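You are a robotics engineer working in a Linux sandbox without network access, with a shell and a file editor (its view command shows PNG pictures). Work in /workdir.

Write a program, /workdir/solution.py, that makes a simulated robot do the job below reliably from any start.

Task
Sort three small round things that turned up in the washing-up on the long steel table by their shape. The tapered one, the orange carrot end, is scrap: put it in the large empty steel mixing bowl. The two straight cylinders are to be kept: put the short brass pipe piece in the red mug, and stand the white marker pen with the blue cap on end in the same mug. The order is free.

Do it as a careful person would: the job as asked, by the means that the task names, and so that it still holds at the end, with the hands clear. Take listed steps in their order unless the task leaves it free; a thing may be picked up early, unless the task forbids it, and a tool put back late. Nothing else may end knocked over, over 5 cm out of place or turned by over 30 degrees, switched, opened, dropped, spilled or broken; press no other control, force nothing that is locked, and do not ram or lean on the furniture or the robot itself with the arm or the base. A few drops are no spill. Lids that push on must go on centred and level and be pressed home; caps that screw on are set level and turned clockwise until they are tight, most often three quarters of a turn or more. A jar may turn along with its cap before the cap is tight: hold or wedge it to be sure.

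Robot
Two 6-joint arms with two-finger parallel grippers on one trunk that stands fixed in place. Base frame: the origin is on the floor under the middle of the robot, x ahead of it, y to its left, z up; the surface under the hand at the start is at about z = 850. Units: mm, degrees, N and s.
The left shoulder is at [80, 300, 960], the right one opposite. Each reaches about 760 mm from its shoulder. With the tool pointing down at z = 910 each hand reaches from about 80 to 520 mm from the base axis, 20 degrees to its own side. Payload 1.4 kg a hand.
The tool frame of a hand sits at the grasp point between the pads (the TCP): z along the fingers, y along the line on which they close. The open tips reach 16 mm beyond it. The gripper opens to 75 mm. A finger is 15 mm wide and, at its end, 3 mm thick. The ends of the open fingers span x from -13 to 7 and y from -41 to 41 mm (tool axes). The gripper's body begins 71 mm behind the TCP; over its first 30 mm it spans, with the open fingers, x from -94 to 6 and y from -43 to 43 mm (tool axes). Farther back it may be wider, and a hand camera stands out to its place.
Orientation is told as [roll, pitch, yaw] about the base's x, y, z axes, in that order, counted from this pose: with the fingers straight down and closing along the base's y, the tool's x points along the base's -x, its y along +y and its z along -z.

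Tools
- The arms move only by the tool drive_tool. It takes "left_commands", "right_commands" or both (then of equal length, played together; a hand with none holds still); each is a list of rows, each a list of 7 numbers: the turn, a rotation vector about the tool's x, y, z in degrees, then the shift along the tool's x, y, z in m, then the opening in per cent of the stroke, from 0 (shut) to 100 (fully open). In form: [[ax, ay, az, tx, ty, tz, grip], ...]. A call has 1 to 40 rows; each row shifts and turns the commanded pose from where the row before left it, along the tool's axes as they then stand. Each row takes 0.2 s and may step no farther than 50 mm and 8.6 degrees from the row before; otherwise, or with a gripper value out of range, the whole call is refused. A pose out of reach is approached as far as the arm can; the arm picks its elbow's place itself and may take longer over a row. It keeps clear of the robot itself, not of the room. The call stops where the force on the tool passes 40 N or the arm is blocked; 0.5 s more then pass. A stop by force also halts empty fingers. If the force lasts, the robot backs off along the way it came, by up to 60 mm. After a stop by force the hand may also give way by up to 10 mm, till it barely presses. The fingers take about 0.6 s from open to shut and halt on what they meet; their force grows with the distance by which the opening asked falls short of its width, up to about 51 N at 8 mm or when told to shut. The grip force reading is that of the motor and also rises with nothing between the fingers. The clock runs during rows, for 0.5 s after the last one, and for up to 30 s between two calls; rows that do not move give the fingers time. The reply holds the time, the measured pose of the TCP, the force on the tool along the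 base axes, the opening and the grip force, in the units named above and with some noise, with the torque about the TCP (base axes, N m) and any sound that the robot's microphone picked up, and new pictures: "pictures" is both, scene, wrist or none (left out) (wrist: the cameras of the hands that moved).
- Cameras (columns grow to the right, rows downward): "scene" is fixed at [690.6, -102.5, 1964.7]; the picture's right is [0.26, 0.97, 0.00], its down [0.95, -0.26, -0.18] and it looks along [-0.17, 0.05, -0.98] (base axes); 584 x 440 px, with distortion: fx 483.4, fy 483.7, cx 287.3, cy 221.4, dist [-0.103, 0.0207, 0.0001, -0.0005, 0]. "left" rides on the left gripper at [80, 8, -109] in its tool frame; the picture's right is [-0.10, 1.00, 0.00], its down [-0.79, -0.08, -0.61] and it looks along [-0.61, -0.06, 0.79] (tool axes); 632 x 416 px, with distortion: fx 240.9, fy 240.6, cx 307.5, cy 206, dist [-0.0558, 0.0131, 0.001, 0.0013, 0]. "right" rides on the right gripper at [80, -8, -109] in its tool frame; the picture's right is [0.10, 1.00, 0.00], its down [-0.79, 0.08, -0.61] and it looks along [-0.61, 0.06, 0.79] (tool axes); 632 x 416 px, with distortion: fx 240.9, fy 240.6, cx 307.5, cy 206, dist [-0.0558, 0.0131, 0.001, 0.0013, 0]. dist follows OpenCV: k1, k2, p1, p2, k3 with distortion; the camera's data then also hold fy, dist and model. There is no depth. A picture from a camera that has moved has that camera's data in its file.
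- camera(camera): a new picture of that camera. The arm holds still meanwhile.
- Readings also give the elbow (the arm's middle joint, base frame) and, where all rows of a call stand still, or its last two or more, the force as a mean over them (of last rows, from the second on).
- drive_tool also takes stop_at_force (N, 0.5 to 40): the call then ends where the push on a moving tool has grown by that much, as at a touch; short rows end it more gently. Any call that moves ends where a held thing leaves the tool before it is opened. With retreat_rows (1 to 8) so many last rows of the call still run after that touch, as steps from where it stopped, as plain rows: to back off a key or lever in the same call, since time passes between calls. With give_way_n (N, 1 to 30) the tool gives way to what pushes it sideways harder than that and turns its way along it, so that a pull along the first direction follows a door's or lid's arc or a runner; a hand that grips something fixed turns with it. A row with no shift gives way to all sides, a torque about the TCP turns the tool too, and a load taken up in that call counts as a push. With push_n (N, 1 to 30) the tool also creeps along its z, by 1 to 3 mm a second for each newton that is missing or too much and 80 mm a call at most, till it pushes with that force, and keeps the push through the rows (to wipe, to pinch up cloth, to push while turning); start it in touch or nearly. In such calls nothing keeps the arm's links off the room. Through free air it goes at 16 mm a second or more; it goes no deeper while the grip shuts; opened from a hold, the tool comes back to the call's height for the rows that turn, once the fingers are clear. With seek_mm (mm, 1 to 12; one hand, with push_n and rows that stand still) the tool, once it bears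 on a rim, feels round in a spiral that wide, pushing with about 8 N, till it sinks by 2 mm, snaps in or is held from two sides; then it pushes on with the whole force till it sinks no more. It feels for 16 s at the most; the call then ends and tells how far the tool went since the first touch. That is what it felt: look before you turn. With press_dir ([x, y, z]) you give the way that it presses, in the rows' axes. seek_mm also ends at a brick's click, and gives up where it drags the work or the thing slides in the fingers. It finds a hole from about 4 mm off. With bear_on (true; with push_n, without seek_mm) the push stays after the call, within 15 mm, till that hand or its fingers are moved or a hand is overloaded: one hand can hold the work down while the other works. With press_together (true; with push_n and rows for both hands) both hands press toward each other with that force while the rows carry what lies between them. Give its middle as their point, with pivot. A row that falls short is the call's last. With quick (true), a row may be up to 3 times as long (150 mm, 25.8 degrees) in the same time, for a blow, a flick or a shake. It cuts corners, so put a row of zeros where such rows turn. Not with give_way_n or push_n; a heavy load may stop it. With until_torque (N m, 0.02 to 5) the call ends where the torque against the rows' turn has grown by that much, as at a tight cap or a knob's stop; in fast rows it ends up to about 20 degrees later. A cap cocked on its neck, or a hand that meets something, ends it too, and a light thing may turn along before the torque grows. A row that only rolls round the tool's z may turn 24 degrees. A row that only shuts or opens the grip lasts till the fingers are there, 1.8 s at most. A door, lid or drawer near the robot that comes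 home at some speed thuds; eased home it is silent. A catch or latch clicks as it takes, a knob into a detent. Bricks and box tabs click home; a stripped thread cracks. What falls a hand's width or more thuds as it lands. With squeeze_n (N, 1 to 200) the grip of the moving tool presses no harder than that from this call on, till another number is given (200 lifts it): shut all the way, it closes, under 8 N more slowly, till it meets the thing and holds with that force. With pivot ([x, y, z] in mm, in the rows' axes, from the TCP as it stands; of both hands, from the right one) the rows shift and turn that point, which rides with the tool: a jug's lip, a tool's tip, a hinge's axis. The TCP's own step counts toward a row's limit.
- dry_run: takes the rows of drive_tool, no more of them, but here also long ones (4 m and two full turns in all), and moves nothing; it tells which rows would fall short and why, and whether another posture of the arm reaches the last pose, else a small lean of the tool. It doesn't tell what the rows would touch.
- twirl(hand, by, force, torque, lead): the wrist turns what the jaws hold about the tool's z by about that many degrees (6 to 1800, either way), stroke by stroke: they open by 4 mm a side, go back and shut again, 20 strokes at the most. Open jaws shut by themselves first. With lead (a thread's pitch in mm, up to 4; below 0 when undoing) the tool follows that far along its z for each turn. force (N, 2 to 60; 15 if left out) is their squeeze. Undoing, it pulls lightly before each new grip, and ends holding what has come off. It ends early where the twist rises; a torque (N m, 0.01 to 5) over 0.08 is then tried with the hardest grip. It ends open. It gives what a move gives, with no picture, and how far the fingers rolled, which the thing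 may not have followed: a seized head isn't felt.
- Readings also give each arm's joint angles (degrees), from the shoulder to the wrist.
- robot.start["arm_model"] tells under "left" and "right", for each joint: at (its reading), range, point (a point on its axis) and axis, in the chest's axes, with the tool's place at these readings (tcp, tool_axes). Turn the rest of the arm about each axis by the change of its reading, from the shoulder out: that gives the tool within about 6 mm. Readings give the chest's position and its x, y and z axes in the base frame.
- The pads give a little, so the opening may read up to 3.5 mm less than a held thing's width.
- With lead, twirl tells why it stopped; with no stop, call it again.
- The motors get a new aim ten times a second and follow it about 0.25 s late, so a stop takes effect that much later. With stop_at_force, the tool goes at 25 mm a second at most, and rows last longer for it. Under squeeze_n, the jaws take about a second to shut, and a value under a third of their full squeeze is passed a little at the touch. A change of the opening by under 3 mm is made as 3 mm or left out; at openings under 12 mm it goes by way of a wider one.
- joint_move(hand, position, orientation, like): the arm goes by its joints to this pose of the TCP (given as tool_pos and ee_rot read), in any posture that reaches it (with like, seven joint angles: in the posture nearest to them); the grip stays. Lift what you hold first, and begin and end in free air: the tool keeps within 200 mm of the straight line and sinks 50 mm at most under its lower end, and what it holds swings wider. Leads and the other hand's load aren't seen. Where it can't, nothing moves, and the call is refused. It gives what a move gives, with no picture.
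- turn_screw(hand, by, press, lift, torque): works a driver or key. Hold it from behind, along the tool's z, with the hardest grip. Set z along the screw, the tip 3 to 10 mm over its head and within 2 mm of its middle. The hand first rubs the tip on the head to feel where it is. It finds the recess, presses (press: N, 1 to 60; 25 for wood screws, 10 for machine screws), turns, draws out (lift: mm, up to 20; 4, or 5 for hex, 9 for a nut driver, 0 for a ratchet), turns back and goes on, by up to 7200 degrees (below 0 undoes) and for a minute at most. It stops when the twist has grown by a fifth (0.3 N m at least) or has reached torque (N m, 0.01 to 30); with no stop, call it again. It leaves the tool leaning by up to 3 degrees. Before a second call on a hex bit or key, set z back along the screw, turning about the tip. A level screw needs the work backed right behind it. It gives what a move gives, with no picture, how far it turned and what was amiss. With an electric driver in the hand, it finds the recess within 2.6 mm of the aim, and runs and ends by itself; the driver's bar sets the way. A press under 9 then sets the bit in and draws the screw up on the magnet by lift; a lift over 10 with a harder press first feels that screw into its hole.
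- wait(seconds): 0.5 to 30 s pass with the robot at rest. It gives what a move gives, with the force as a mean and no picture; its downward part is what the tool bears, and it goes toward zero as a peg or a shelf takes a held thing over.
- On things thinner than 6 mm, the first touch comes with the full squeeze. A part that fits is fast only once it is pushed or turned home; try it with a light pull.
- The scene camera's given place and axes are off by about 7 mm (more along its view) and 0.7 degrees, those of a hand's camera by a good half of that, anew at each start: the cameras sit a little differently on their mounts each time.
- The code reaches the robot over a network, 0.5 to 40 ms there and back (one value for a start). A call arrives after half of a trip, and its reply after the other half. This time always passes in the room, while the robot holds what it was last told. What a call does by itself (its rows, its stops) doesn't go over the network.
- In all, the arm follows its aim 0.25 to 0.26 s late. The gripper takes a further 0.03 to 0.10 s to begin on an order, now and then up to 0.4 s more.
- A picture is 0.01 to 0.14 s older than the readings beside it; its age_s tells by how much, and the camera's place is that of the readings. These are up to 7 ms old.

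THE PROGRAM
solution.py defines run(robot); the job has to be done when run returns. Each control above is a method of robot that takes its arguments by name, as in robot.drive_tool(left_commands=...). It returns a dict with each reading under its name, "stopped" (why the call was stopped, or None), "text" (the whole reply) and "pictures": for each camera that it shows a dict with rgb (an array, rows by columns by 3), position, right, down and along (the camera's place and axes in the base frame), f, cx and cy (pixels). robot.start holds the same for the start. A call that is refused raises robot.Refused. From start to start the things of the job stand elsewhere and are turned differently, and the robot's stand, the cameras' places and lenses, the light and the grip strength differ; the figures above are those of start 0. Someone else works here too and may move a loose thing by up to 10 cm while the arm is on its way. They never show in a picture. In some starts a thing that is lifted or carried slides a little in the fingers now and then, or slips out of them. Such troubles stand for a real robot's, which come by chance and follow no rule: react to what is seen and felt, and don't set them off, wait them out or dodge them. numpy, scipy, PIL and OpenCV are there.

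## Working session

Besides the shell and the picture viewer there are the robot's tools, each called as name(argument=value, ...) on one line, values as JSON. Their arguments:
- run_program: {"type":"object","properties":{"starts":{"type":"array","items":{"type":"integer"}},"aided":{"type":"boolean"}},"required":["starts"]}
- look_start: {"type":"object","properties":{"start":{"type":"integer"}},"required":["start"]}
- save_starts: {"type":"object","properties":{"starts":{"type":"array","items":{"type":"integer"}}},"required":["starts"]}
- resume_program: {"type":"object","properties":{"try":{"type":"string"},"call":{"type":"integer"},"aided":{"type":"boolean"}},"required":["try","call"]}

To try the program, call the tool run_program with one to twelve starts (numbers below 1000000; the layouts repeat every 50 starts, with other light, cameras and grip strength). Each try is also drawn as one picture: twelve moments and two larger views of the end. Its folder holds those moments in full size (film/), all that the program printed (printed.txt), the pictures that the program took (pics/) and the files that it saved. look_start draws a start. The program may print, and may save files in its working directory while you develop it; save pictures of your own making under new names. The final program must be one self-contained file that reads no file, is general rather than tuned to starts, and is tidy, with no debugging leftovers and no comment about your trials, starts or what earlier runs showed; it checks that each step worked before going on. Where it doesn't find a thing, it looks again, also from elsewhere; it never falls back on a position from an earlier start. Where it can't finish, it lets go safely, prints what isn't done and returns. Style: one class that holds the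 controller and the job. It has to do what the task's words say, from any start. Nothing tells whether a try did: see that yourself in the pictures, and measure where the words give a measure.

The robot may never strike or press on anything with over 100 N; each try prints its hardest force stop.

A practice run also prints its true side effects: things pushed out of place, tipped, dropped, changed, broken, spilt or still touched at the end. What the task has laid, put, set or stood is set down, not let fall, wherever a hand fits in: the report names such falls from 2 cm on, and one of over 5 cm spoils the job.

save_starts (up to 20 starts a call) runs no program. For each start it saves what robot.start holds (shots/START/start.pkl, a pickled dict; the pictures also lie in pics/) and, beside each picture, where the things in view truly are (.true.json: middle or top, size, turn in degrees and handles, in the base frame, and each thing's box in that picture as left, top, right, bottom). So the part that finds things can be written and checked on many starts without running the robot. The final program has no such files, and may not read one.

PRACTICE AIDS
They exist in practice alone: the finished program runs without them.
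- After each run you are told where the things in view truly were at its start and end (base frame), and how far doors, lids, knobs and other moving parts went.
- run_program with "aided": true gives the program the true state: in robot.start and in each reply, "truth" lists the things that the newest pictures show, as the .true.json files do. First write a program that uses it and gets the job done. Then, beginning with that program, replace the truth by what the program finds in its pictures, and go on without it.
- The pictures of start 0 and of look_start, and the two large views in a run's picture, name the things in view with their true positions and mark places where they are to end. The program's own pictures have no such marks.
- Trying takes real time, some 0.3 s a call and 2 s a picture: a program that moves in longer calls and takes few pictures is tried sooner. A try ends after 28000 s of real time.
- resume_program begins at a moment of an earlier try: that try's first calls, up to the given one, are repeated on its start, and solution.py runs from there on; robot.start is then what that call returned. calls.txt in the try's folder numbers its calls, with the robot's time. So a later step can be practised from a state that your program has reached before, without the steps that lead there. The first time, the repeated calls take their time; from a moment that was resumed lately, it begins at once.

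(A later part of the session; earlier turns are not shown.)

```bash
cd /workdir/dev; ls; wc -l p1.py p2.py p3.py debug.py; cat build.sh; cat p1.py
```

```text
a.txt
b.txt
base.py
bowl.pkl
bowlM.npy
build.sh
data.py
debug.py
e1.py
ed.py
em.py
err.pkl
err.py
fing.pkl
fing.py
fr.py
log.pkl
m1.png
main.py
mont.py
out.txt
p1.py
p1.v1
p1.v2
p1.v3
p1.v4
p2.py
p2.v1
p2.v2
p2.v3
p2.v4
p3.py
p3.v1
p3.v2
p3.v3
p3.v4
rep.py
sh.pkl
shp.py
stub.py
t1.py
t2.py
t3.py
t4.py
t5.py
tab.py
tab2.py
tb.py
tbowl.py
tbowl2.py
tcase.py
tdry.py
tf.py
th.py
th2.py
tj.py
tl.py
tland.py
tlift.py
tm.py
tm2.py
tmc.py
tmv.py
tp.py
tplan.py
tq.py
ts.py
tscene.py
tsk.py
tsl.py
tsv.py
tsv2.py
tw.py
tz.py
vis.py
x1.py
  463 p1.py
  418 p2.py
  717 p3.py
   69 debug.py
 1667 total
#!/bin/bash
cd /workdir/dev; (cat p1.py; cat p2.py p3.py) > main.py
if [ "$1" = final ]; then cp main.py ../solution.py; else cat main.py debug.py > ../solution.py; fi
python3 -c "import ast;ast.parse(open('../solution.py').read())"; wc -l ../solution.py
"""Put the carrot end in the mixing bowl, and the brass pipe piece and the marker pen in the red mug.

Things are found by matching their outlines in the pictures. One Kalman filter holds their
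places together with the errors of the arms' readings and of the scene camera. Grasps, set-downs
and paths are chosen by testing a model of the hand against a model of the table's contents.
Units are mm and degrees, in the base frame unless said otherwise.
"""
from contextlib import suppress
from functools import cache, partial

import cv2
import numpy as np
from scipy.spatial import ConvexHull
from scipy.spatial.transform import Rotation

ACROSS, UP = np.array([0.0, 1.0, 0.0]), np.array([0.0, 0.0, 1.0])
HANDS = ("left", "right")
SIDE = {"left": 1.0, "right": -1.0}
OTHER = {"left": "right", "right": "left"}

# Arm. Joints are counted alike for both arms: swing, shoulder, elbow, wrist pitch, yaw and roll.
UPPER_ARM, FOREARM, FOREARM_BEND, WRIST_LINK = 264.0, 252.2, 13.76, 74.0
WRIST_IN_TOOL = np.array([-44.0, 0.0, -166.3])
TOOL_DOWN = np.diag([-1.0, 1.0, -1.0])
JOINT_LOW = np.array([-100.0, -70.0, 27.0, -82.0, -80.0, -111.0])
JOINT_HIGH = np.array([100.0, 105.0, 165.0, 83.0, 80.0, 111.0])
MID_POSTURE = np.array([-20.0, 35.0, 65.0, 45.0, 0.0, 0.0])
FRICTION_LAG = np.array([0.2, 0.65, 0.35, 0.35, 0.28, 0.25])
MOST_BIAS = np.array([10.0, 10.0, 14.0, 2.0, 2.0, 2.0])
PARKED = np.array([35.0, -24.0, 115.5, 13.5, 0.0, 0.0])
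LINK_SPHERES = np.array([[2, 2, 0, 0], [0, 4, 0, 0], [0, 3, 1, 0], [0, 2, 2, 0], [0, 1, 3, 0], [0, 0, 4, 0],
                         [0, 0, 2, 2]]) / 4
LINK_RADIUS, STROKE = 40.0, 75.0

# Hand, in the tool frame; a finger's y counts from its gripping face.
FINGER_OUTLINE = np.array([[8.3, 18.0, -43.0], [7.9, 6.65, -15.0], [7.55, 2.0, 12.75], [5.6, 0.0, 14.4],
                           [-4.5, 0.0, 13.7], [-17.5, 0.0, -1.5], [-38.0, 1.1, -24.7]])
FINGER_FRONT = np.array([[7.5, 15.0], [9.0, -58.0]])
FINGER_BACK = np.array([[2.0, 16.0], [-4.5, 14.5], [-17.5, -1.0], [-42.0, -26.0], [-62.0, -39.0], [-90.0, -47.0]])
FINGER_THICKNESS = ([-63.0, -15.0, 13.0], [26.0, 6.7, 3.0])
PAD, FINGER_TIP = np.array([1.0, 0.0, 9.0]), np.array([2.0, 0.0, 15.0])
HAND_MIDDLE, HAND_RADIUS = np.array([-10.0, 0.0, -90.0]), 125.0
CAMERA_IN_TOOL = {"left": np.array([80.0, 7.8, -110.8]), "right": np.array([80.0, -7.8, -110.8])}

# Room. The crates stand a fixed way behind the table's front edge.
TABLE, FREE_DEPTH, CRATE_TOP, MUG_FLOOR, BOWL_FLOOR = 850.0, 260.0, 1190.0, 857.0, 853.0
MUG_WALL = np.array([[34.0, 850.0], [37.1, 940.0]])
BOWL_WALL = np.array([[100.0, 850.0], [122.0, 858.0], [138.0, 875.0], [153.0, 905.0], [171.0, 960.0], [182.5, 964.0]])

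# Things, as parts turned about their axis: (colour, [(height, radius), ...]).
SHAPES = {
    "mug": [("red", [(-44.5, 35.4), (-41.2, 36.1), (45.3, 39.2), (47.0, 37.2)]), ("hole", [(45.6, 35.2)])],
    "pen": [("blue", [(19.0, 10.5), (58.1, 10.6)]), ("white", [(-65.7, 9.5), (17.1, 9.5)]),
            ("white", [(58.1, 8.4), (65.5, 7.8)])],
    "carrot": [("orange", [(-15.5, 14.4), (-9.4, 15.6), (-1.7, 15.9), (17.3, 13.6)])],
    "pipe": [("brass", [(-20.5, 10.4), (19.7, 10.6)]), ("brass", [(-3.6, 14.8), (2.5, 14.8)]),
             ("hole", [(19.4, 7.2)])],
}
HALF_LENGTH = {"mug": 46.0, "pen": 66.5, "carrot": 17.0, "pipe": 20.0}
RADIUS = {"mug": 39.0, "pen": 11.0, "carrot": 16.5, "pipe": 15.0}
LYING_HEIGHT = {"pen": 10.0, "carrot": 15.5, "pipe": 13.5}
SQUEEZE = {"pen": 30.0, "carrot": 12.0, "pipe": 45.0}
LEAST_WIDTH = {"pen": 13.0, "carrot": 22.0, "pipe": 15.0}
GOALS = {"pipe": "mug", "carrot": "bowl", "pen": "mug"}

# Plans. A clearance counts as enough from SAFE on and earns no more than ROOMY. A load is best
# carried over a LANE that far behind the table's front edge, where it could be picked up again.
SAFE, ROOMY, TRAVEL_CLEARANCE, LANE = 6.0, 18.0, 30.0, 110.0
AZIMUTHS, PUSH = np.arange(-150.0, 151.0, 6.0), 50.0
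MOST_ROUNDS, MOST_SETBACKS = 36, 12

# Filter state. Per arm: joint offsets, joint scale errors, a shift in the base frame, a shift in
# the tool frame, and a passing shift and turn. Then the scene camera's shift and turn, and each
# thing's x, y and yaw.
ARM_SPREAD = np.array([1.0, 1.5, 1.5, 3.0, 3.0, 3.0] + [1.2] * 6 + [10.0] * 3 + [2.5] * 3 + [1.2] * 3 + [0.35] * 3)
SCENE_SPREAD = np.array([5.0, 5.0, 8.0, 0.5, 0.5, 0.5])
NEW_THING_SPREAD = np.array([15.0, 15.0, 12.0])
SLOTS = {"left": np.arange(24), "right": np.arange(24, 48), "scene": np.arange(48, 54),
         **{name: np.arange(54 + 3 * i, 57 + 3 * i) for i, name in enumerate(SHAPES)}}
MATCHED = 0.3


# ---------------------------------------------------------------- geometry

def unit(v):
    return v / np.maximum(np.linalg.norm(v, axis=-1, keepdims=True), 1e-12)


def ramp(value, zero, one):
    return np.clip((value - zero) / (one - zero), 0.0, 1.0)


def turn(vector):
    return Rotation.from_rotvec(vector, degrees=True).as_matrix()


def turn_between(first, second):
    """Rotation vector, in the base frame, that takes the first axes to the second."""
    return Rotation.from_matrix(second @ np.swapaxes(first, -1, -2)).as_rotvec(degrees=True)


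def heading(angle):
    angle = np.radians(angle)
    return np.stack([np.cos(angle), np.sin(angle), np.zeros_like(angle)], -1)


def bearing(v):
    return np.degrees(np.arctan2(v[..., 1], v[..., 0]))


def grid(*ranges):
    return np.stack(np.meshgrid(*ranges, indexing="ij"), -1).reshape(-1, len(ranges)).astype(float)


def tool_axes(azimuth, tilt, roll=None):
    """Tool axes with the fingers tilted from straight down towards azimuth. A roll leans them sideways."""
    ahead, tilt = heading(azimuth), np.radians(tilt)[..., None]
    x, z = -np.cos(tilt) * ahead - np.sin(tilt) * UP, np.sin(tilt) * ahead - np.cos(tilt) * UP
    axes = np.stack([x, np.cross(z, x), z], -1)
    return axes if roll is None else turn(roll[:, None] * ahead) @ axes


def axes_about(axis):
    x = unit(np.cross(ACROSS if abs(axis[1]) < 0.7 else UP, axis))
    return np.column_stack([x, np.cross(axis, x), axis])


def rings(profile, count=32):
    circle = heading(np.arange(count) * 360.0 / count)
    return np.vstack([radius * circle + height * UP for height, radius in profile])


def resample(line, step):
    """Evenly spaced points along a polyline, with both of its ends."""
    length = np.r_[0.0, np.cumsum(np.linalg.norm(np.diff(line, axis=0), axis=1))]
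    at = np.linspace(0.0, length[-1], int(np.ceil(length[-1] / step)) + 1)
    return np.column_stack([np.interp(at, length, column) for column in line.T])


def ends_of(name, centre, axis):
    return centre + np.outer([-1, 1], HALF_LENGTH[name] * axis)


def cylinder_gap(points, centre, axis, half_length, radius):
    offset = points - centre
    along = offset @ axis
    end = np.abs(along) - half_length
    side = np.sqrt(np.maximum(np.einsum("...i,...i", offset, offset) - along ** 2, 0.0)) - radius
    return np.minimum(np.maximum(end, side), 0.0) + np.hypot(np.maximum(end, 0.0), np.maximum(side, 0.0))


def wall_gap(points, middle, profile):
    """Distance to the wall of a vessel, given as (radius, z) points about an upright axis."""
    radius, z = np.hypot(points[..., 0] - middle[0], points[..., 1] - middle[1]), points[..., 2]
    gap = np.inf
    for start, step in zip(profile, np.diff(profile, axis=0)):
        t = np.clip(((radius - start[0]) * step[0] + (z - start[1]) * step[1]) / (step @ step), 0.0, 1.0)
        gap = np.minimum(gap, np.hypot(radius - start[0] - t * step[0], z - start[1] - t * step[1]))
    return gap - 2.1


def hand_model(opening):
    """Spheres (x, y, z, radius) in the tool frame that stand for the fingers, body and camera."""
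    edges = np.vstack([resample(FINGER_FRONT, 4.0), resample(FINGER_BACK, 5.0)])
    outer = np.vstack([edges, [[-4, 0], [-8, -14], [-8, -30], [-22, -22], [-22, -40], [-42, -45]]])
    inner = edges[edges[:, 1] > -20][::2]
    finger = np.vstack([np.column_stack([outer[:, 0], np.interp(outer[:, 1], *FINGER_THICKNESS), outer[:, 1]]),
                        np.column_stack([inner[:, 0], np.zeros(len(inner)), inner[:, 1]])]) + [0, opening / 2, 0]
    fingers = np.vstack([finger, finger * [1, -1, 1]])
    width = max(32.0, opening / 2 + 14)
    plate = grid(np.linspace(-82, -3, 5), np.linspace(-width, width, 5), [-70], [14])
    motor = grid([-44], [0], [-105, -135, -165], [38])
    camera = [[0, 0, -110, 12], [22, 0, -110, 12], [44, 0, -110, 12], [62, 0, -110, 14], [80, -8, -110, 21],
              [80, 8, -110, 21]]
    return np.vstack([np.column_stack([fingers, np.zeros(len(fingers))]), plate, motor, camera])


def load_model(name, centre, axis):
    """Points on a held thing, in the form of hand_model."""
    profile = [ring for colour, part in SHAPES[name] if colour != "hole" for ring in resample(np.array(part), 16.0)]
    points = rings(profile, 8) @ axes_about(axis).T + centre
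    return np.column_stack([points, np.zeros(len(points))])


def make_hold(name, upright, tilt, shift, yaw):
    """A thing's centre and axis in the tool frame when gripped so far above or beyond its centre.

    A lying thing is turned by yaw from the way that the hand faces.
    """
    axes = tool_axes(0.0, np.float64(tilt))
    if upright:
        pad = np.array([2.0, 0.0, 8.0] if name == "pipe" else [0.0, 0.0, 3.0])
        return pad - shift * axes[2], axes[2]
    axis, lowest_tip = heading(yaw) @ axes, ((hand_model(0.0)[:40, :3] - PAD) @ axes[2]).min()
    return PAD - shift * axis - max(0.0, 3.0 - lowest_tip - LYING_HEIGHT[name]) * axes[2], axis


def grasp_styles(name, axis, to_mug):
    """Kinds of grasp, as (shift, yaw, room between the fingers, cost, rows of the hand's azimuth, skew and roll).

    Fingers that close askew turn the pen into line. A short thing stays as it lies.
    """
    azimuths, skews = bearing(axis) + np.array([0.0, 180.0]), [-10, 0, 10]
    if name == "pen":
        return [(shift, 0.0, room, 0.0, grid(azimuths, angles, [0]))
                for shift in ([44.0, -44.0] if to_mug else [0.0, -25.0, -50.0])
                for room, angles in ((21.0, skews), (45.0, [-40, -30, -20, 20, 30, 40]))]
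    if abs(axis[2]) > 0.5:
        azimuths, skews = AZIMUTHS, [0]
        holds = [(HALF_LENGTH[name] - 4.5, 0.0, 0.0)] if name == "pipe" else [(3.0, 0.0, 0.0), (9.0, 0.0, 2.0)]
    else:
        holds = [(shift, 0.0, 0.0) for shift in ([0.0, 13.0, -13.0] if name == "pipe" else [0.0])]
        holds += [(0.0, 90.0, 5.0)] + [(0.0, yaw, 9.0) for yaw in (-60.0, -30.0, 30.0, 60.0)]
    return [(shift, yaw, room, cost + tightness, grid(azimuths - yaw, skews, rolls)) for shift, yaw, cost in holds
            for room, tightness, rolls in ((22.0, 0.0, [0]), (13.0, 5.0, np.arange(-24, 25, 8)))]


def ways_in(_, axes):
    """Where the empty hand may come from, counted from its place, the likeliest first."""
    return 65.0 * unit(np.array([0.5, 1.0, 0.0, 9.0])[:, None] * UP - axes[:, None, :, 2])


def best_of(plans):
    plans = [plan for plan in plans if plan and np.isfinite(plan["score"])]
    return max(plans, key=lambda plan: plan["score"], default=None)


def deepest_in_mug(model, centre):
    """How far ahead of the mug's axis a load's centre goes, and how high, to get lowest; model is in room axes."""
    options = grid(np.arange(0.0, 21.0, 2.0), [0.0], np.arange(0.0, 60.0, 2.0))
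    points = model[:, :3] - [centre[0], centre[1], model[:, 2].min() - MUG_FLOOR] + options[:, None]
    gap = (wall_gap(points, (0.0, 0.0), MUG_WALL) - model[:, 3]).min(1).reshape(11, -1)
    gap = np.minimum.accumulate(gap[:, ::-1], axis=1)[:, ::-1].ravel()
    return options[np.argmin(options[:, 2] - 0.1 * options[:, 0] + 100 * np.maximum(3.0 - gap, 0.0))]


# ---------------------------------------------------------------- kinematics

def arm_base(hand):
    return np.array([60.0, 300.0 * SIDE[hand], 960.0])


def arm_direction(swing, elevation):
    elevation = np.radians(elevation)[..., None]
    return np.cos(elevation) * heading(swing) + np.sin(elevation) * UP


def arm_line(hand, joints):
    """The places of the shoulder, the elbow and the two wrist joints."""
    swing, shoulder, elbow, pitch = np.moveaxis(joints, -1, 0)[:4]
    links = [20.0 * heading(swing), UPPER_ARM * arm_direction(swing, 90 - shoulder),
             FOREARM * arm_direction(swing, 90 - shoulder - elbow + FOREARM_BEND),
             WRIST_LINK * arm_direction(swing, 90 - shoulder - elbow - pitch)]
    return arm_base(hand) + np.cumsum(np.stack(links, -2), -2)


def forward(hand, joints):
    swing, shoulder, elbow, pitch, yaw, roll = np.moveaxis(joints, -1, 0)
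    link = 90 - shoulder - elbow - pitch
    yaw, roll = np.radians(yaw)[..., None], np.radians(roll)[..., None]
    z = np.cos(yaw) * arm_direction(swing, link) + np.sin(yaw) * heading(swing + 90)
    under = arm_direction(swing, link - 90)
    x = np.cos(roll) * under + np.sin(roll) * np.cross(z, under)
    axes = np.stack([x, np.cross(z, x), z], -1)
    return arm_line(hand, joints)[..., 3, :] - axes @ WRIST_IN_TOOL, axes


def inverse(hand, position, axes):
    """Joints for a tool pose, elbow up; out of reach gives a straight arm."""
    wrist = position + axes @ WRIST_IN_TOOL - arm_base(hand)
    swing, z = bearing(wrist), axes[..., 2]
    link = np.arctan2(z[..., 2], (z * heading(swing)).sum(-1))
    out = np.hypot(wrist[..., 0], wrist[..., 1]) - 20.0 - WRIST_LINK * np.cos(link)
    rise = wrist[..., 2] - WRIST_LINK * np.sin(link)
    span = np.hypot(out, rise)
    upper = np.arctan2(rise, out) + np.arccos(
        np.clip((UPPER_ARM ** 2 + span ** 2 - FOREARM ** 2) / (2 * UPPER_ARM * span), -1.0, 1.0))
    fore = np.degrees(np.arctan2(rise - UPPER_ARM * np.sin(upper), out - UPPER_ARM * np.cos(upper))) - FOREARM_BEND
    upper, link = np.degrees(upper), np.degrees(link)
    over = arm_direction(swing, link + 90)
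    yaw = np.degrees(np.arcsin(np.clip((z * heading(swing + 90)).sum(-1), -1.0, 1.0)))
    roll = np.degrees(np.arctan2((axes[..., 1] * over).sum(-1), -(axes[..., 0] * over).sum(-1)))
    return np.stack([swing, 90 - upper, upper - fore, fore - link, yaw, roll], -1)


def joint_margins(joints):
    return np.minimum(joints - JOINT_LOW, JOINT_HIGH - joints)


def jacobian(function, x, indices=None):
    value = function(x)
    result = np.zeros((len(value), len(x)))
    for i in range(len(x)) if indices is None else indices:
        result[:, i] = (function(x + 0.01 * (np.arange(len(x)) == i)) - value) / 0.01
    return value, result


def adjust(residual, weights, start, prior, covariance, indices=None, tolerance=1.0):
    """Robust Kalman update, iterated from start. Returns the new estimate and its covariance."""
    information, x = np.linalg.inv(covariance), start
    for _ in range(3):
        value, slope = jacobian(residual, x, indices)
        weight = weights / (1 + (value / tolerance) ** 2)
        total = information + slope.T @ (weight[:, None] * slope)
        x = x - np.linalg.solve(total, slope.T @ (weight * value) + information @ (x - prior))
    return x, np.linalg.inv(total)


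# ---------------------------------------------------------------- pictures

def project(camera, points):
    local = (points - camera["position"]) @ camera["axes"]
    depth = np.maximum(local[..., 2], 1.0)
    x, y = np.clip(local[..., 0] / depth, -2.0, 2.0), np.clip(local[..., 1] / depth, -2.0, 2.0)
    k1, k2, p1, p2, k3 = camera["dist"]
    r2 = x * x + y * y
    radial = 1 + r2 * (k1 + r2 * (k2 + r2 * k3))
    return np.stack([camera["f"] * (x * radial + 2 * p1 * x * y + p2 * (r2 + 2 * x * x)) + camera["cx"],
                     camera["fy"] * (y * radial + p1 * (r2 + 2 * y * y) + 2 * p2 * x * y) + camera["cy"]], -1)


def back_project(camera, pixels, height):
    """Where the pixels' rays meet the level plane at this height; far away if they don't."""
    matrix = np.array([[camera["f"], 0, camera["cx"]], [0, camera["fy"], camera["cy"]], [0, 0, 1]])
    flat = cv2.undistortPoints(np.reshape(pixels, (-1, 1, 2)).astype(float), matrix, np.array(camera["dist"], float))
    rays = np.column_stack([flat[:, 0], np.ones(len(flat))]) @ camera["axes"].T
    drop = max(camera["position"][2] - height, 1.0)
    return camera["position"] + rays * (drop / np.maximum(-rays[:, 2:], 1e-4))


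def in_picture(image, pixels):
    return np.all((pixels > 3) & (pixels < np.array(image.shape[1::-1]) - 4), axis=-1)


def sample(image, pixels, method=cv2.INTER_LINEAR):
    pixels = pixels.astype(np.float32)
    return cv2.remap(image, pixels[..., 0], pixels[..., 1], method, borderMode=cv2.BORDER_REPLICATE)


def likeness(rgb, colour):
    """How well pixels have the named colour, from 0 to 1."""
    red, green, blue = np.moveaxis(rgb, -1, 0)
    top = rgb.max(-1)
    saturation = (top - rgb.min(-1)) / (np.abs(top) + 12)
    if colour == "white":
        return ramp(saturation, 0.3, 0.15) * ramp(top, 60, 120)
    middle, width, least = {"red": (-2, 12, 0.15), "orange": (20, 12, 0.35), "brass": (46, 20, 0.15),
                            "blue": (-126, 20, 0.3)}[colour]
    hue = np.degrees(np.arctan2(1.732 * (green - blue), 2 * red - green - blue))
    return ramp(saturation, least, least + 0.2) * ramp(np.abs(hue - middle), 1.25 * width, 0.75 * width)


def make_view(picture):
    """A picture with a map of each colour's strength and the gradients of those maps."""
    rgb = picture["rgb"].astype(np.float32)
    chroma = rgb.max(-1) - rgb.min(-1)
    maps = {colour: likeness(rgb, colour) * chroma for colour in ("red", "orange", "brass", "blue")}
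    maps.update(white=rgb.mean(-1), hole=-rgb[..., 0], dark=-100 * np.log(rgb.mean(-1) + 15))
    slopes = {}
    for colour, strength in maps.items():
        smooth = cv2.GaussianBlur(strength.astype(np.float32), (0, 0), 0.9)
        slopes[colour] = np.dstack([cv2.Sobel(smooth, -1, 1, 0), cv2.Sobel(smooth, -1, 0, 1)]) / 8
    lens = {key: picture[key] for key in ("f", "fy", "cx", "cy", "dist")}
    axes = Rotation.from_matrix(np.column_stack([picture["right"], picture["down"], picture["along"]])).as_matrix()
    return {"rgb": rgb, "maps": maps, "slopes": slopes,
            "camera": dict(lens, position=np.array(picture["position"], float), axes=axes)}


def normals(camera, points, tangents):
    along = unit(project(camera, points + 0.1 * tangents) - project(camera, points))
    return along[..., ::-1] * [1, -1]


def outline(camera, name, centre, axis):
    """A thing's outline as seen: per part its colour, points on it, and outward normals in the picture."""
    parts = []
    for colour, profile in SHAPES[name]:
        points = rings(profile) @ axes_about(axis).T + centre
        local = (points - camera["position"]) @ camera["axes"]
        if local[:, 2].min() < 8 or (colour == "hole" and axis @ unit(camera["position"] - points.mean(0)) < 0.15):
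            continue
        flat = local[:, :2] / local[:, 2:] * camera["f"]
        hull = cv2.convexHull(flat.astype(np.float32), returnPoints=False)[:, 0]
        parts.append((colour, points[hull], flat[hull], local[hull, 2]))
    result = []
    for colour, points, flat, depth in parts:
        length = np.r_[0.0, np.cumsum(np.linalg.norm(np.roll(flat, -1, 0) - flat, axis=1))]
        count = int(np.clip(length[-1] / 2.5, 16, 160))
        at = (np.arange(count) + 0.5) * length[-1] / count
        first = np.searchsorted(length, at) - 1
        second = (first + 1) % len(flat)
        t = ((at - length[first]) / np.diff(length)[first])[:, None]
        spots = flat[first] + t * (flat[second] - flat[first])
        t = t * depth[first, None] / (t * depth[first, None] + (1 - t) * depth[second, None])
        keep = np.ones(count, bool)
        for other_colour, _, other, _ in parts:
            if other is not flat and other_colour != "hole" and colour not in ("blue", "hole"):
                sides, offset = unit(np.roll(other, -1, 0) - other), spots[:, None] - other
                keep &= (offset[..., 0] * sides[:, 1] - offset[..., 1] * sides[:, 0]).max(1) > 0.3
        if keep.any():
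            chords = (points[second] - points[first])[keep]
            on_edge = points[first][keep] + t[keep] * chords
            result.append((colour, on_edge, normals(camera, on_edge, unit(chords))))
    return result


def edge_score(view, colour, pixels, outward):
    """From 0 to 1: how sharply the colour ends at these pixels, going outward."""
    fall = -(sample(view["slopes"][colour], pixels) * outward).sum(-1)
    fall = np.maximum(fall, -0.7 * fall if colour == "white" else 0.0)
    return fall / (fall + 10) * in_picture(view["rgb"], pixels)


def slide(view, camera, edges, radius):
    """The shift in the picture, within radius, at which an outline fits best, and its score."""
    steps = np.linspace(-radius, radius, 2 * int(np.clip(radius / 1.4, 2, 22)) + 1)
    shifts, score, count = grid(steps, steps), 0.0, 0
    for colour, points, outward in edges:
        every = max(1, len(points) // 30)
        pixels = project(camera, points[::every]) + shifts[:, None]
        score = score + edge_score(view, colour, pixels, outward[::every]).mean(1) * len(points)
        count += len(points)
    if not count:
        return np.zeros(2), 0.0
    best = np.argmax(score * (1 - 0.08 * (shifts ** 2).sum(1) / radius ** 2))
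    return shifts[best], score[best] / count


def find_edges(view, colour, pixels, outward, reach):
    """Along each normal, how far off the edge of that colour lies, and how clear it is."""
    steps = np.arange(-reach - 2.5, reach + 2.6, 0.5)
    lines = pixels[:, None] + steps[:, None] * outward[:, None]
    across = 0.8 * (outward[:, ::-1] * [1, -1])[:, None]
    rgb = sum(sample(view["rgb"], lines + side * across, cv2.INTER_CUBIC) for side in (-1, 0, 1)) / 3
    change = (np.linalg.norm(rgb[:, 6:-4] - rgb[:, 4:-6], axis=-1)
              + np.linalg.norm(rgb[:, 7:-3] - rgb[:, 3:-7], axis=-1) / 2)
    if colour == "hole":
        fitting = ramp((rgb[:, 8:-2, 0] + 10) / np.maximum(rgb[:, 2:-8, 0] + 10, 1.0), 1.05, 1.4)
    else:
        like = likeness(rgb, colour)
        fitting = np.maximum(like[:, :-10], like[:, 2:-8]) * (1 - 0.75 * np.maximum(like[:, 9:-1], like[:, 10:]))
    peak = (change >= np.roll(change, 1, 1)) & (change > np.roll(change, -1, 1))
    peak[:, [0, -1]] = False
    clear, steps, row = peak * fitting * change / (change + 40), steps[5:-5], np.arange(len(pixels))
    best = np.clip((clear * np.exp(-0.5 * (steps / reach) ** 2)).argmax(1), 1, len(steps) - 2)
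    before, top, after = (change[row, best + k] for k in (-1, 0, 1))
    fine = np.clip(0.5 * (before - after) / np.minimum(before - 2 * top + after, -1e-6), -0.5, 0.5)
    return steps[best] + 0.5 * fine, clear[row, best]


def behind_hand(eye, points, opening):
    """Which points the hand hides from its own camera; all in the tool frame."""
    rays = points - eye
    hidden = (rays[:, 0] < 0) & (eye[2] + rays[:, 2] * (12 - eye[0]) / np.minimum(rays[:, 0], -1e-6) < -50)
    finger = np.vstack([grid([-6, 9], [0, 4], [16]), grid([-72, 10], [0, 27], [-60])]) + [0, opening / 2, 0]
    for side in (-1, 1):
        faces = ConvexHull(finger * [1, side, 1]).equations
        rate = rays @ faces[:, :3].T
        t = -(faces[:, :3] @ eye + faces[:, 3]) / np.where(np.abs(rate) < 1e-9, 1e-9, rate)
        hidden |= np.where(rate < 0, t, 0.0).max(1) < np.where(rate > 0, t, 1.0).min(1)
    return hidden
```

```bash
cd /workdir/dev; cat p2.py
```

```text
class Sorter:
    """The controller and the job."""

    def __init__(self, robot):
        self.robot = robot
        self.reading = robot.start
        self.random = np.random.default_rng(0)
        self.command = {hand: self.read_pose(hand) for hand in HANDS}
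        self.grip = dict.fromkeys(HANDS, 100.0)
        self.bias = {hand: np.zeros(6) for hand in HANDS}
        self.way_out = {}
        self.mount = {}
        self.state = np.zeros(66)
        self.covariance = np.diag(np.r_[ARM_SPREAD, ARM_SPREAD, SCENE_SPREAD, np.tile(NEW_THING_SPREAD, 4)] ** 2)
        self.last_look = {}
        self.pitch = {}
        self.handle = 0.0
        self.bowl = None
        self.front_pixel = None
        self.front = None
        self.scene = None
        self.held = None
        self.in_mug = {}
        self.setbacks = 0
        for hand in HANDS:
            self.bound_arm_error(hand)

    # ------------------------------------------------------------ the model of the arms

    def read_pose(self, hand):
        axes = Rotation.from_euler("xyz", self.reading[hand + "_ee_rot"], degrees=True).as_matrix() @ TOOL_DOWN
        return np.array(self.reading[hand + "_tool_pos"], float), axes

    def joints(self, hand):
        return inverse(hand, *self.read_pose(hand))

    def opening(self, hand):
        return self.reading[hand + "_opening"]

    def true_pose(self, hand, joints=None, state=None):
        """Where the tool truly is at these joint readings."""
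        joints = self.joints(hand) if joints is None else joints
        error = (self.state if state is None else state)[SLOTS[hand]]
        middle = MID_POSTURE * [SIDE[hand], 1, 1, 1, 1, 1]
        position, axes = forward(hand, joints + error[:6] + error[6:12] * (joints - middle) / 60)
        return position + error[12:15] + axes @ error[15:18] + error[18:21], turn(error[21:]) @ axes

    def joints_for(self, hand, position, axes):
        """The joint readings at which the tool truly has this pose."""
        error = self.state[SLOTS[hand]]
        middle = MID_POSTURE * [SIDE[hand], 1, 1, 1, 1, 1]
        axes = turn(-error[21:]) @ axes
        joints = inverse(hand, position - error[12:15] - axes @ error[15:18] - error[18:21], axes)
        readings = (joints - error[:6] + error[6:12] * middle / 60) / (1 + error[6:12] / 60)
        readings[..., 2] = np.where(joints[..., 2] < FOREARM_BEND + 1, FOREARM_BEND, readings[..., 2])
        return readings

    def body(self, hand, joints, model):
        """Centres and radii of spheres for a model in the tool frame and for the arm's links."""
        position, axes = self.true_pose(hand, joints)
        points = position[..., None, :] + model[:, :3] @ np.swapaxes(axes, -1, -2)
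        return (np.concatenate([points, LINK_SPHERES @ arm_line(hand, joints)], -2),
                np.r_[model[:, 3], np.full(len(LINK_SPHERES), LINK_RADIUS)])

    def bound_arm_error(self, hand):
        """Tell the filter that the readings are good to some millimetres at the fingertips."""
        joints = MID_POSTURE * [SIDE[hand], 1, 1, 1, 1, 1]
        self.state, self.covariance = adjust(
            lambda state: self.true_pose(hand, joints, state)[0] - forward(hand, joints)[0],
            np.full(3, 1 / 6.0 ** 2), self.state, self.state, self.covariance, SLOTS[hand])

    # ------------------------------------------------------------ seeing

    def picture(self, eye):
        return make_view(self.robot.camera(camera=eye)["pictures"][eye])

    def camera(self, eye, view, state=None):
        state = self.state if state is None else state
        given = view["camera"]
        if eye == "scene":
            error = state[SLOTS[eye]]
            return dict(given, position=given["position"] + error[:3], axes=turn(error[3:]) @ given["axes"])
        position, axes = self.true_pose(eye, state=state)
        mount = self.mount[eye]
        return dict(mount, position=position + axes @ mount["position"], axes=axes @ mount["axes"])

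    def calibrate_mount(self, hand):
        """Find where the hand's camera sits from the outline of the fingers at two openings."""
        line = resample(FINGER_OUTLINE, 2.5)
        middles, tangents = (line[1:] + line[:-1]) / 2, unit(np.diff(line, axis=0))
        shots = []
        for opening in (35.0, STROKE):
            self.set_opening(hand, opening)
            shots.append((self.picture(hand), self.opening(hand)))
        given = shots[0][0]["camera"]
        mount = dict(given, position=CAMERA_IN_TOOL[hand], axes=self.read_pose(hand)[1].T @ given["axes"])
        for steps in (np.arange(-13.0, 13.1, 1.0), np.arange(-1.6, 1.7, 0.2)):
            shifts, score = grid(steps, steps, steps), 0.0
            for view, opening in shots:
                for side in (-1, 1):
                    points = (middles + [0, opening / 2, 0]) * [1, side, 1]
                    outward = -side * normals(mount, points, tangents * [1, side, 1])
                    score = score + edge_score(view, "dark", project(mount, points - shifts[:, None]), outward).mean(1)
            mount["position"] = mount["position"] + shifts[np.argmax(score)]
        self.mount[hand] = mount

    def pose(self, name, place=None, pitch=None):
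        """Centre and axis of a thing at rest, from its x, y and yaw and its axis' pitch."""
        x, y, yaw = self.state[SLOTS[name]] if place is None else place
        pitch = self.pitch[name] if pitch is None else pitch
        height = HALF_LENGTH[name] if pitch else LYING_HEIGHT[name]
        return np.array([x, y, TABLE + height]), np.sign(pitch) * UP if pitch else heading(yaw)

    def held_pose(self):
        position, axes = self.true_pose(self.held["hand"])
        return position + axes @ self.held["centre"], axes @ self.held["axis"]

    def unhidden(self, eye, view, camera, name, edges):
        """The stretches of a thing's outline that are in the picture, hidden by nothing known and not in shadow."""
        holder = self.held["hand"] if self.held and self.held["name"] == name else None
        blockers = [gap for key, gap in self.obstacles().items() if key not in (name, "table", "surroundings")]
        if self.held and not holder:
            load, size = self.held_pose(), self.held["name"]
            blockers.append(lambda points: cylinder_gap(points, *load, HALF_LENGTH[size], RADIUS[size]))
        arms = [self.body(hand, self.joints(hand), hand_model(self.opening(hand))) for hand in HANDS if hand != eye]
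        result = []
        for colour, points, outward in edges:
            keep = in_picture(view["rgb"], project(camera, points))
            length = np.linalg.norm(camera["position"] - points, axis=1)[:, None, None]
            sight = unit(camera["position"] - points)[:, None]
            rays = points[:, None] + sight * np.minimum(length, 320.0) * np.linspace(0.02, 0.95, 70)[:, None]
            for gap in blockers:
                keep &= gap(rays).min(1) > 0.5
            for spheres, radii in arms:
                offset = spheres - points[:, None]
                nearest = np.clip((offset * sight).sum(-1, keepdims=True), 0.0, length) * sight
                keep &= (np.linalg.norm(offset - nearest, axis=-1) - radii).min(1) > 8.0
            if eye != "scene":
                mount = self.mount[eye]
                in_tool = (points - camera["position"]) @ camera["axes"] @ mount["axes"].T + mount["position"]
                keep &= ~behind_hand(mount["position"], in_tool, self.opening(eye) + 2 * (holder == eye))
                if holder == eye and colour == "white":
                    keep &= np.linalg.norm(in_tool - PAD, axis=1) > 28.0
            if keep.any():
                result.append((colour, points[keep], outward[keep]))
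        return result

    def fit(self, eye, view, layout, start, prior, covariance, indices=None, reaches=(3.0, 2.0), shift=0.0):
        """Fit outlines to a picture. layout(x) gives the camera and each thing's centre and axis.

        Returns x, its covariance, and for each thing the share of its outline that lies on edges.
        """
        x, updated, support = start, covariance, {}
        for reach in reaches:
            camera, poses = layout(x)
            marks, weights = [], []
            for name, (centre, axis) in poses.items():
                hits = []
                for colour, points, outward in self.unhidden(eye, view, camera, name,
                                                             outline(camera, name, centre, axis)):
                    pixels = project(camera, points) + shift
                    offset, clear = find_edges(view, colour, pixels, outward, reach)
                    along = (points - centre) @ axis
                    marks.append((name, along[:, None], points - centre - along[:, None] * axis,
                                  pixels + offset[:, None] * outward, outward))
                    weights.append(clear / 4)
                    hits.append(ramp(clear, 0.05, 0.3) * ramp(np.abs(offset), 1.8, 0.8))
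                support[name] = np.concatenate(hits).mean() if hits else 0.0
            if not marks:
                break

            def residual(guess):
                lens, places = layout(guess)
                return np.concatenate([
                    ((project(lens, places[key][0] + along * places[key][1] + radial) - target) * outward).sum(1)
                    for key, along, radial, target, outward in marks])

            tolerance = max(0.3 * reach, np.linalg.norm(shift))
            x, updated = adjust(residual, np.concatenate(weights), x, prior, covariance, indices, tolerance)
            shift = 0.0
        return x, updated, support

    def fit_state(self, eye, view, names, prior, **options):
        def layout(state):
            return self.camera(eye, view, state), {name: self.pose(name, state[SLOTS[name]]) for name in names}

        indices = np.concatenate([SLOTS[key] for key in [eye, *names]])
        self.state, self.covariance, support = self.fit(eye, view, layout, self.state, *prior, indices, **options)
        return support

    def guesses(self, name, view, camera):
        """Places (x, y, yaw) and pitches at which a thing might be, from where its colour shows."""
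        strength = view["maps"][SHAPES[name][0][0]]
        rows, columns = np.nonzero(strength > 22)
        if not len(rows):
            return []
        spots = back_project(camera, np.column_stack([columns, rows]), TABLE + LYING_HEIGHT.get(name, 46.0))
        depth = spots[:, 0] - self.front
        keep = (depth > -25) & (depth < FREE_DEPTH - (20 if name == "pipe" else -15))
        keep &= (spots[:, 1] > self.bowl[1] - BOWL_WALL[-1, 0]) & (spots[:, 1] < 520)
        if name in self.pitch:
            keep &= np.linalg.norm(spots - self.pose(name)[0], axis=1) < 130 + HALF_LENGTH[name]
        if name != "mug" and "mug" in self.pitch:
            keep &= np.linalg.norm(spots[:, :2] - self.pose("mug")[0][:2], axis=1) > 40
        spots, mass, seeds = spots[keep, :2], strength[rows, columns][keep] ** 2, []
        size = max(RADIUS[name], 20.0)
        while len(spots) and len(seeds) < 6:
            cell = np.unique(np.floor(spots / size), axis=0, return_inverse=True)[1].ravel()
            seed = spots[cell == np.argmax(np.bincount(cell, mass))].mean(0)
            for _ in range(3):
                near = np.linalg.norm(spots - seed, axis=1) < 1.3 * size
                seed = np.average(spots[near], axis=0, weights=mass[near])
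            seeds.append(seed)
            spots, mass = spots[~near], mass[~near]
        attitudes = {"mug": [(0, 90)], "pen": [(yaw, 0) for yaw in range(0, 360, 10)],
                     "pipe": [(0, 90)] + [(yaw, 0) for yaw in range(0, 360, 30)],
                     "carrot": [(0, 90)] + [(yaw, 0) for yaw in range(0, 360, 30)]}[name]
        lever = 38.0 if name == "pen" else 0.0
        return [(np.r_[seed - lever * heading(float(yaw))[:2], yaw], pitch)
                for seed in seeds for yaw, pitch in attitudes]

    def search(self, name, eye, view):
        """The best match for a thing anywhere in a picture, as (support, place, pitch), or None."""
        camera, ranked = self.camera(eye, view), []
        for place, pitch in self.guesses(name, view, camera):
            centre, axis = self.pose(name, place, pitch)
            radius = max(0.7 * RADIUS[name], 9.0) * camera["f"] / np.linalg.norm(centre - camera["position"])
            shift, score = slide(view, camera, outline(camera, name, centre, axis), radius)
            place = np.r_[back_project(camera, project(camera, centre) + shift, centre[2])[0, :2], place[2]]
            ranked.append((score, place, pitch))
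        ranked.sort(key=lambda entry: -entry[0])
        best = None
        for score, place, pitch in [r for r in ranked if r[2]][:3] + [r for r in ranked if not r[2]][:3]:
            if score < 0.5 * MATCHED:
                continue
            place, _, support = self.fit(eye, view, lambda x: (camera, {name: self.pose(name, x, pitch)}), place,
                                         place, np.diag(NEW_THING_SPREAD ** 2), reaches=(5.0, 3.0, 2.0, 2.0))
            share, score, _ = self.match(name, eye, view, self.pose(name, place, pitch), 1.0)
            support = support[name] * (1.0 if pitch or name == "pen" else 0.88)
            if share > 0.4 and score > MATCHED and support > 0.45 and (best is None or support > best[0]):
                best = (support, place, pitch)
        return best

    def match(self, name, eye, view, pose, radius):
        """The share of a thing's outline that is in sight, its score, and the shift that fits best."""
        camera = self.camera(eye, view)
        whole = outline(camera, name, *pose)
        edges = self.unhidden(eye, view, camera, name, whole)
        shift, score = slide(view, camera, edges, radius)
        return sum(len(part[1]) for part in edges) / max(sum(len(part[1]) for part in whole), 1), score, shift

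    def filling(self, name, eye, view):
        """How well a thing's colour fills its outline. That tells even where its edges are lost in the dark."""
        camera, (centre, axis) = self.camera(eye, view), self.pose(name)
        edges = [part for part in outline(camera, name, centre, axis) if part[0] == SHAPES[name][0][0]]
        inner = [(colour, points + 0.35 * (points.mean(0) - points), outward) for colour, points, outward in edges]
        fits = [likeness(sample(view["rgb"], project(camera, points[None])), colour)[0]
                for colour, points, _ in self.unhidden(eye, view, camera, name, inner)]
        return np.concatenate(fits).mean() if fits else 0.0

    def place_anew(self, name, place, pitch):
        slots = SLOTS[name]
        self.state[slots], self.pitch[name] = place, pitch
        self.covariance[slots, :] = self.covariance[:, slots] = 0.0
        self.covariance[slots, slots] = NEW_THING_SPREAD ** 2

    def age(self, eye):
        """Let the filter forget what may have changed since the last look."""
        for name in SHAPES:
            self.covariance[SLOTS[name], SLOTS[name]] += 0.3
        if eye == "scene":
            return
        joints, slots = self.joints(eye), SLOTS[eye][18:]
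        keep = np.exp(-np.abs(joints - self.last_look.get(eye, joints)).sum() / 50 - 0.05)
        self.last_look[eye] = joints
        self.state[slots] *= keep
        self.covariance[slots, :] *= keep
        self.covariance[:, slots] *= keep
        self.covariance[slots, slots] += (1 - keep ** 2) * ARM_SPREAD[18:] ** 2

    def look(self, eye, wanted=(), view=None):
        """Take a picture and update the filter. Returns the things seen and those that are gone.

        Wanted things are also searched for afresh, in case they have moved or fallen over.
        """
        view = view or self.picture(eye)
        self.age(eye)
        prior, seen, gone = (self.state.copy(), self.covariance.copy()), [], []
        for name in [name for name in SHAPES if name in self.pitch]:
            slope = jacobian(lambda x: project(self.camera(eye, view, x), self.pose(name, x[SLOTS[name]])[0]),
                             self.state, np.r_[SLOTS[eye], SLOTS[name]])[1]
            spread = np.sqrt(np.linalg.eigvalsh(slope @ self.covariance @ slope.T)[-1])
            share, score, shift = self.match(name, eye, view, self.pose(name), min(3 * spread + 4, 60.0))
            if share > 0.25 and score > MATCHED:
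                seen.append(name)
                self.fit_state(eye, view, [name], (self.state, self.covariance), reaches=(4.0,), shift=shift)
            elif share > 0.6:
                gone.append(name)
        support = self.fit_state(eye, view, seen, prior, reaches=(3.0, 2.0, 2.0))
        doubtful = [name for name in seen if support[name] < 0.35]
        if doubtful:
            seen, gone = [name for name in seen if name not in doubtful], gone + doubtful
            self.state = prior[0].copy() if not seen else self.state
            self.fit_state(eye, view, seen, prior, reaches=(3.0, 2.0))
        for name in [name for name in SHAPES if name in gone or name in wanted]:
            found = self.search(name, eye, view)
            if found and (name not in seen or found[0] > support[name] + 0.12):
                self.place_anew(name, *found[1:])
                self.fit_state(eye, view, [name], (self.state, self.covariance))
                seen.append(name)
            elif name in gone and self.filling(name, eye, view) > 0.7:
                seen.append(name)
        if self.held and self.held["hand"] == eye:
            self.measure_hold(eye, view)
        return set(seen), set(gone) - set(seen)

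    def measure_hold(self, eye, view):
        """Measure how the held thing sits between the fingers.

        The hand's own camera lies in the plane in which the thing can swing, so there a swing counts only on
        clear evidence. The other hand's camera sees it from the side.
        """
        name, own = self.held["name"], eye == self.held["hand"]
        centre, axis = self.held["grasp"] if own else (self.held["centre"], self.held["axis"])
        (position, axes), camera = self.true_pose(self.held["hand"]), self.camera(eye, view)
        pivot, normal = centre + (PAD - centre) @ axis * axis, np.cross(axis, ACROSS)

        def hold(x):
            slip, aside, dip, swing, skew = x
            turned = turn(swing * ACROSS + skew * normal)
            return pivot + turned @ (centre - pivot + slip * axis + dip * normal) + aside * ACROSS, turned @ axis

        def layout(x):
            middle, direction = hold(x)
            return camera, {name: (position + axes @ middle, axes @ direction)}

        def best_shift(x):
            edges = self.unhidden(eye, view, camera, name, outline(camera, name, *layout(x)[1][name]))
            return slide(view, camera, edges, 7.0)

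        def attempt(start, spread):
            x, _, support = self.fit(eye, view, layout, start, start, np.diag(np.square(spread)),
                                     reaches=(4.0, 3.0, 2.0), shift=best_shift(start)[0])
            return support[name], hold(x)

        loose = [4.0, 2.0, 2.0, 6.0, 1.0] if own else [5.0, 1.0, 6.0, 6.0, 0.5]
        spread, enough, lead = ([3.0, 2.0, 1.5, 0.6, 1.0], 0.45, 0.25) if own else (loose, 0.8, 0.05)
        support, pose = max((attempt(np.array([slip, 0.0, 0.0, 0.0, 0.0]), spread)
                             for slip in ((0.0, -5.0, 5.0) if own else (0.0,))), key=lambda result: result[0])
        if support < enough:
            starts = grid(np.arange(-20, 21, 5), [0], [-5, 0, 5], np.arange(-48, 49, 8), [0])
            scores = [best_shift(x)[1] - 0.001 * np.abs(x).sum() for x in starts]
            other_support, other = attempt(starts[np.argmax(scores)], loose)
            if other_support > max(support + lead, 0.55):
                support, pose, self.held["grasp"] = other_support, other, other
        if support > 0.42:
            self.held["centre"], self.held["axis"] = pose
            if not own:
                self.held["grasp"] = pose

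    def find_bowl(self):
        """The bowl's middle, from its rim in the last scene picture."""
        camera, circle = self.camera("scene", self.scene), heading(np.arange(0.0, 360.0, 5.0))
        middle, rim = np.array([600.0, 0.0, BOWL_WALL[-1, 1]]), BOWL_WALL[-1, 0] * circle
        for offsets in (grid(np.arange(-180, 181, 5), np.arange(-480, 481, 5), [0]),
                        grid(np.arange(-6, 7), np.arange(-6, 7), [0])):
            pixels = project(camera, (middle + offsets)[:, None] + rim)
            outward = normals(camera, middle + rim, np.cross(UP, circle))
            fall = np.abs((sample(self.scene["slopes"]["dark"], pixels) * outward).sum(-1))
            middle = middle + offsets[np.argmax((fall / (fall + 5)).mean(1))]
        return middle[:2]

    def find_front(self):
        """A pixel on the table's front edge. That runs under the bowl's flank, the crates' top edge behind it."""
        camera = self.camera("scene", self.scene)
        xs, score = self.bowl[0] - np.arange(BOWL_WALL[0, 0] - 18.0, BOWL_WALL[-1, 0], 2.0), 1.0
        ys = self.bowl[1] + np.arange(230.0, 600.0, 6.0)
        for offset, power in (([0.0, 0.0, TABLE], 1.0), ([FREE_DEPTH, 0.0, CRATE_TOP], 0.5)):
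            strip = grid(xs, ys, [0]).reshape(len(xs), -1, 3) + offset
            shade = 100 * np.log(sample(self.scene["rgb"], project(camera, strip)) + 15)
            step = np.linalg.norm(sum(np.roll(shade, k, 0) - np.roll(shade, -k, 0) for k in range(1, 5)), axis=-1)
            score = score * np.convolve(np.median(step, axis=1), np.ones(5), "same") ** power
        return project(camera, np.array([xs[7 + np.argmax(score[7:-7])], ys.mean(), TABLE]))

    def find_handle(self):
        """The direction of the mug's handle; one that doesn't show lies behind the mug."""
        camera, centre = self.camera("scene", self.scene), self.pose("mug")[0]
        angles = np.arange(0.0, 360.0, 4.0)
        loop = np.array([[48, 30], [56, 30], [63, 28], [68, 20], [68, 8]], float)
        points = centre + loop[:, :1] * heading(angles)[:, None] + loop[:, 1:] * UP
        aside = 13.0 * heading(angles + 90)[:, None]
        red = [sample(self.scene["maps"]["red"].astype(np.float32), project(camera, points + k * aside))
               for k in (-1, 0, 1)]
        score = np.maximum(red[1] - np.maximum(red[0], red[2]), 0.0).mean(1)
        self.handle = angles[np.argmax(score)] if score.max() > 10 else bearing(centre - camera["position"])

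    def look_into_mug(self):
        """What shows inside the mug's rim in the last scene picture, and how far off its axis.

        Brass has more green than blue even in the red light there. A standing pipe's top is a ring round a dark hole.
        """
        camera, middle = self.camera("scene", self.scene), self.pose("mug")[0]
        spots = grid(np.arange(-30.0, 31.0), np.arange(-30.0, 31.0), [0.0])
        apart, shown = np.linalg.norm(spots, axis=1), {}
        pixels = project(camera, middle + spots[apart < 30.5] + HALF_LENGTH["mug"] * UP)
        rgb = sample(self.scene["rgb"], pixels[None])[0]
        brass = (rgb[:, 1] - rgb[:, 2]) / (rgb[:, 0] + 30)
        pen = np.maximum(likeness(rgb, "white"), likeness(rgb, "blue") * ramp(np.ptp(rgb, axis=1), 15, 35)).sum()
        if np.percentile(brass, 96) > 0.085:
            tops = np.r_[middle[:2], MUG_FLOOR + 2 * HALF_LENGTH["pipe"]] + spots[apart < 21, None]
            ring, hole = (np.log(sample(self.scene["rgb"], project(camera, tops + rings([(0, radius)])))[..., 1] + 5)
                          for radius in (9.0, 3.5))
            contrast = np.percentile(ring, 25, axis=1) - hole.mean(1)
            patch = back_project(camera, pixels[brass > np.percentile(brass, 92)].mean(0), MUG_FLOOR + 25.0)
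            shown["pipe"] = (tops[np.argmax(contrast), 0] if contrast.max() > 0.95 else patch[0])[:2] - middle[:2]
        if pen > 30:
            shown["pen"] = np.zeros(2)
        return shown
```

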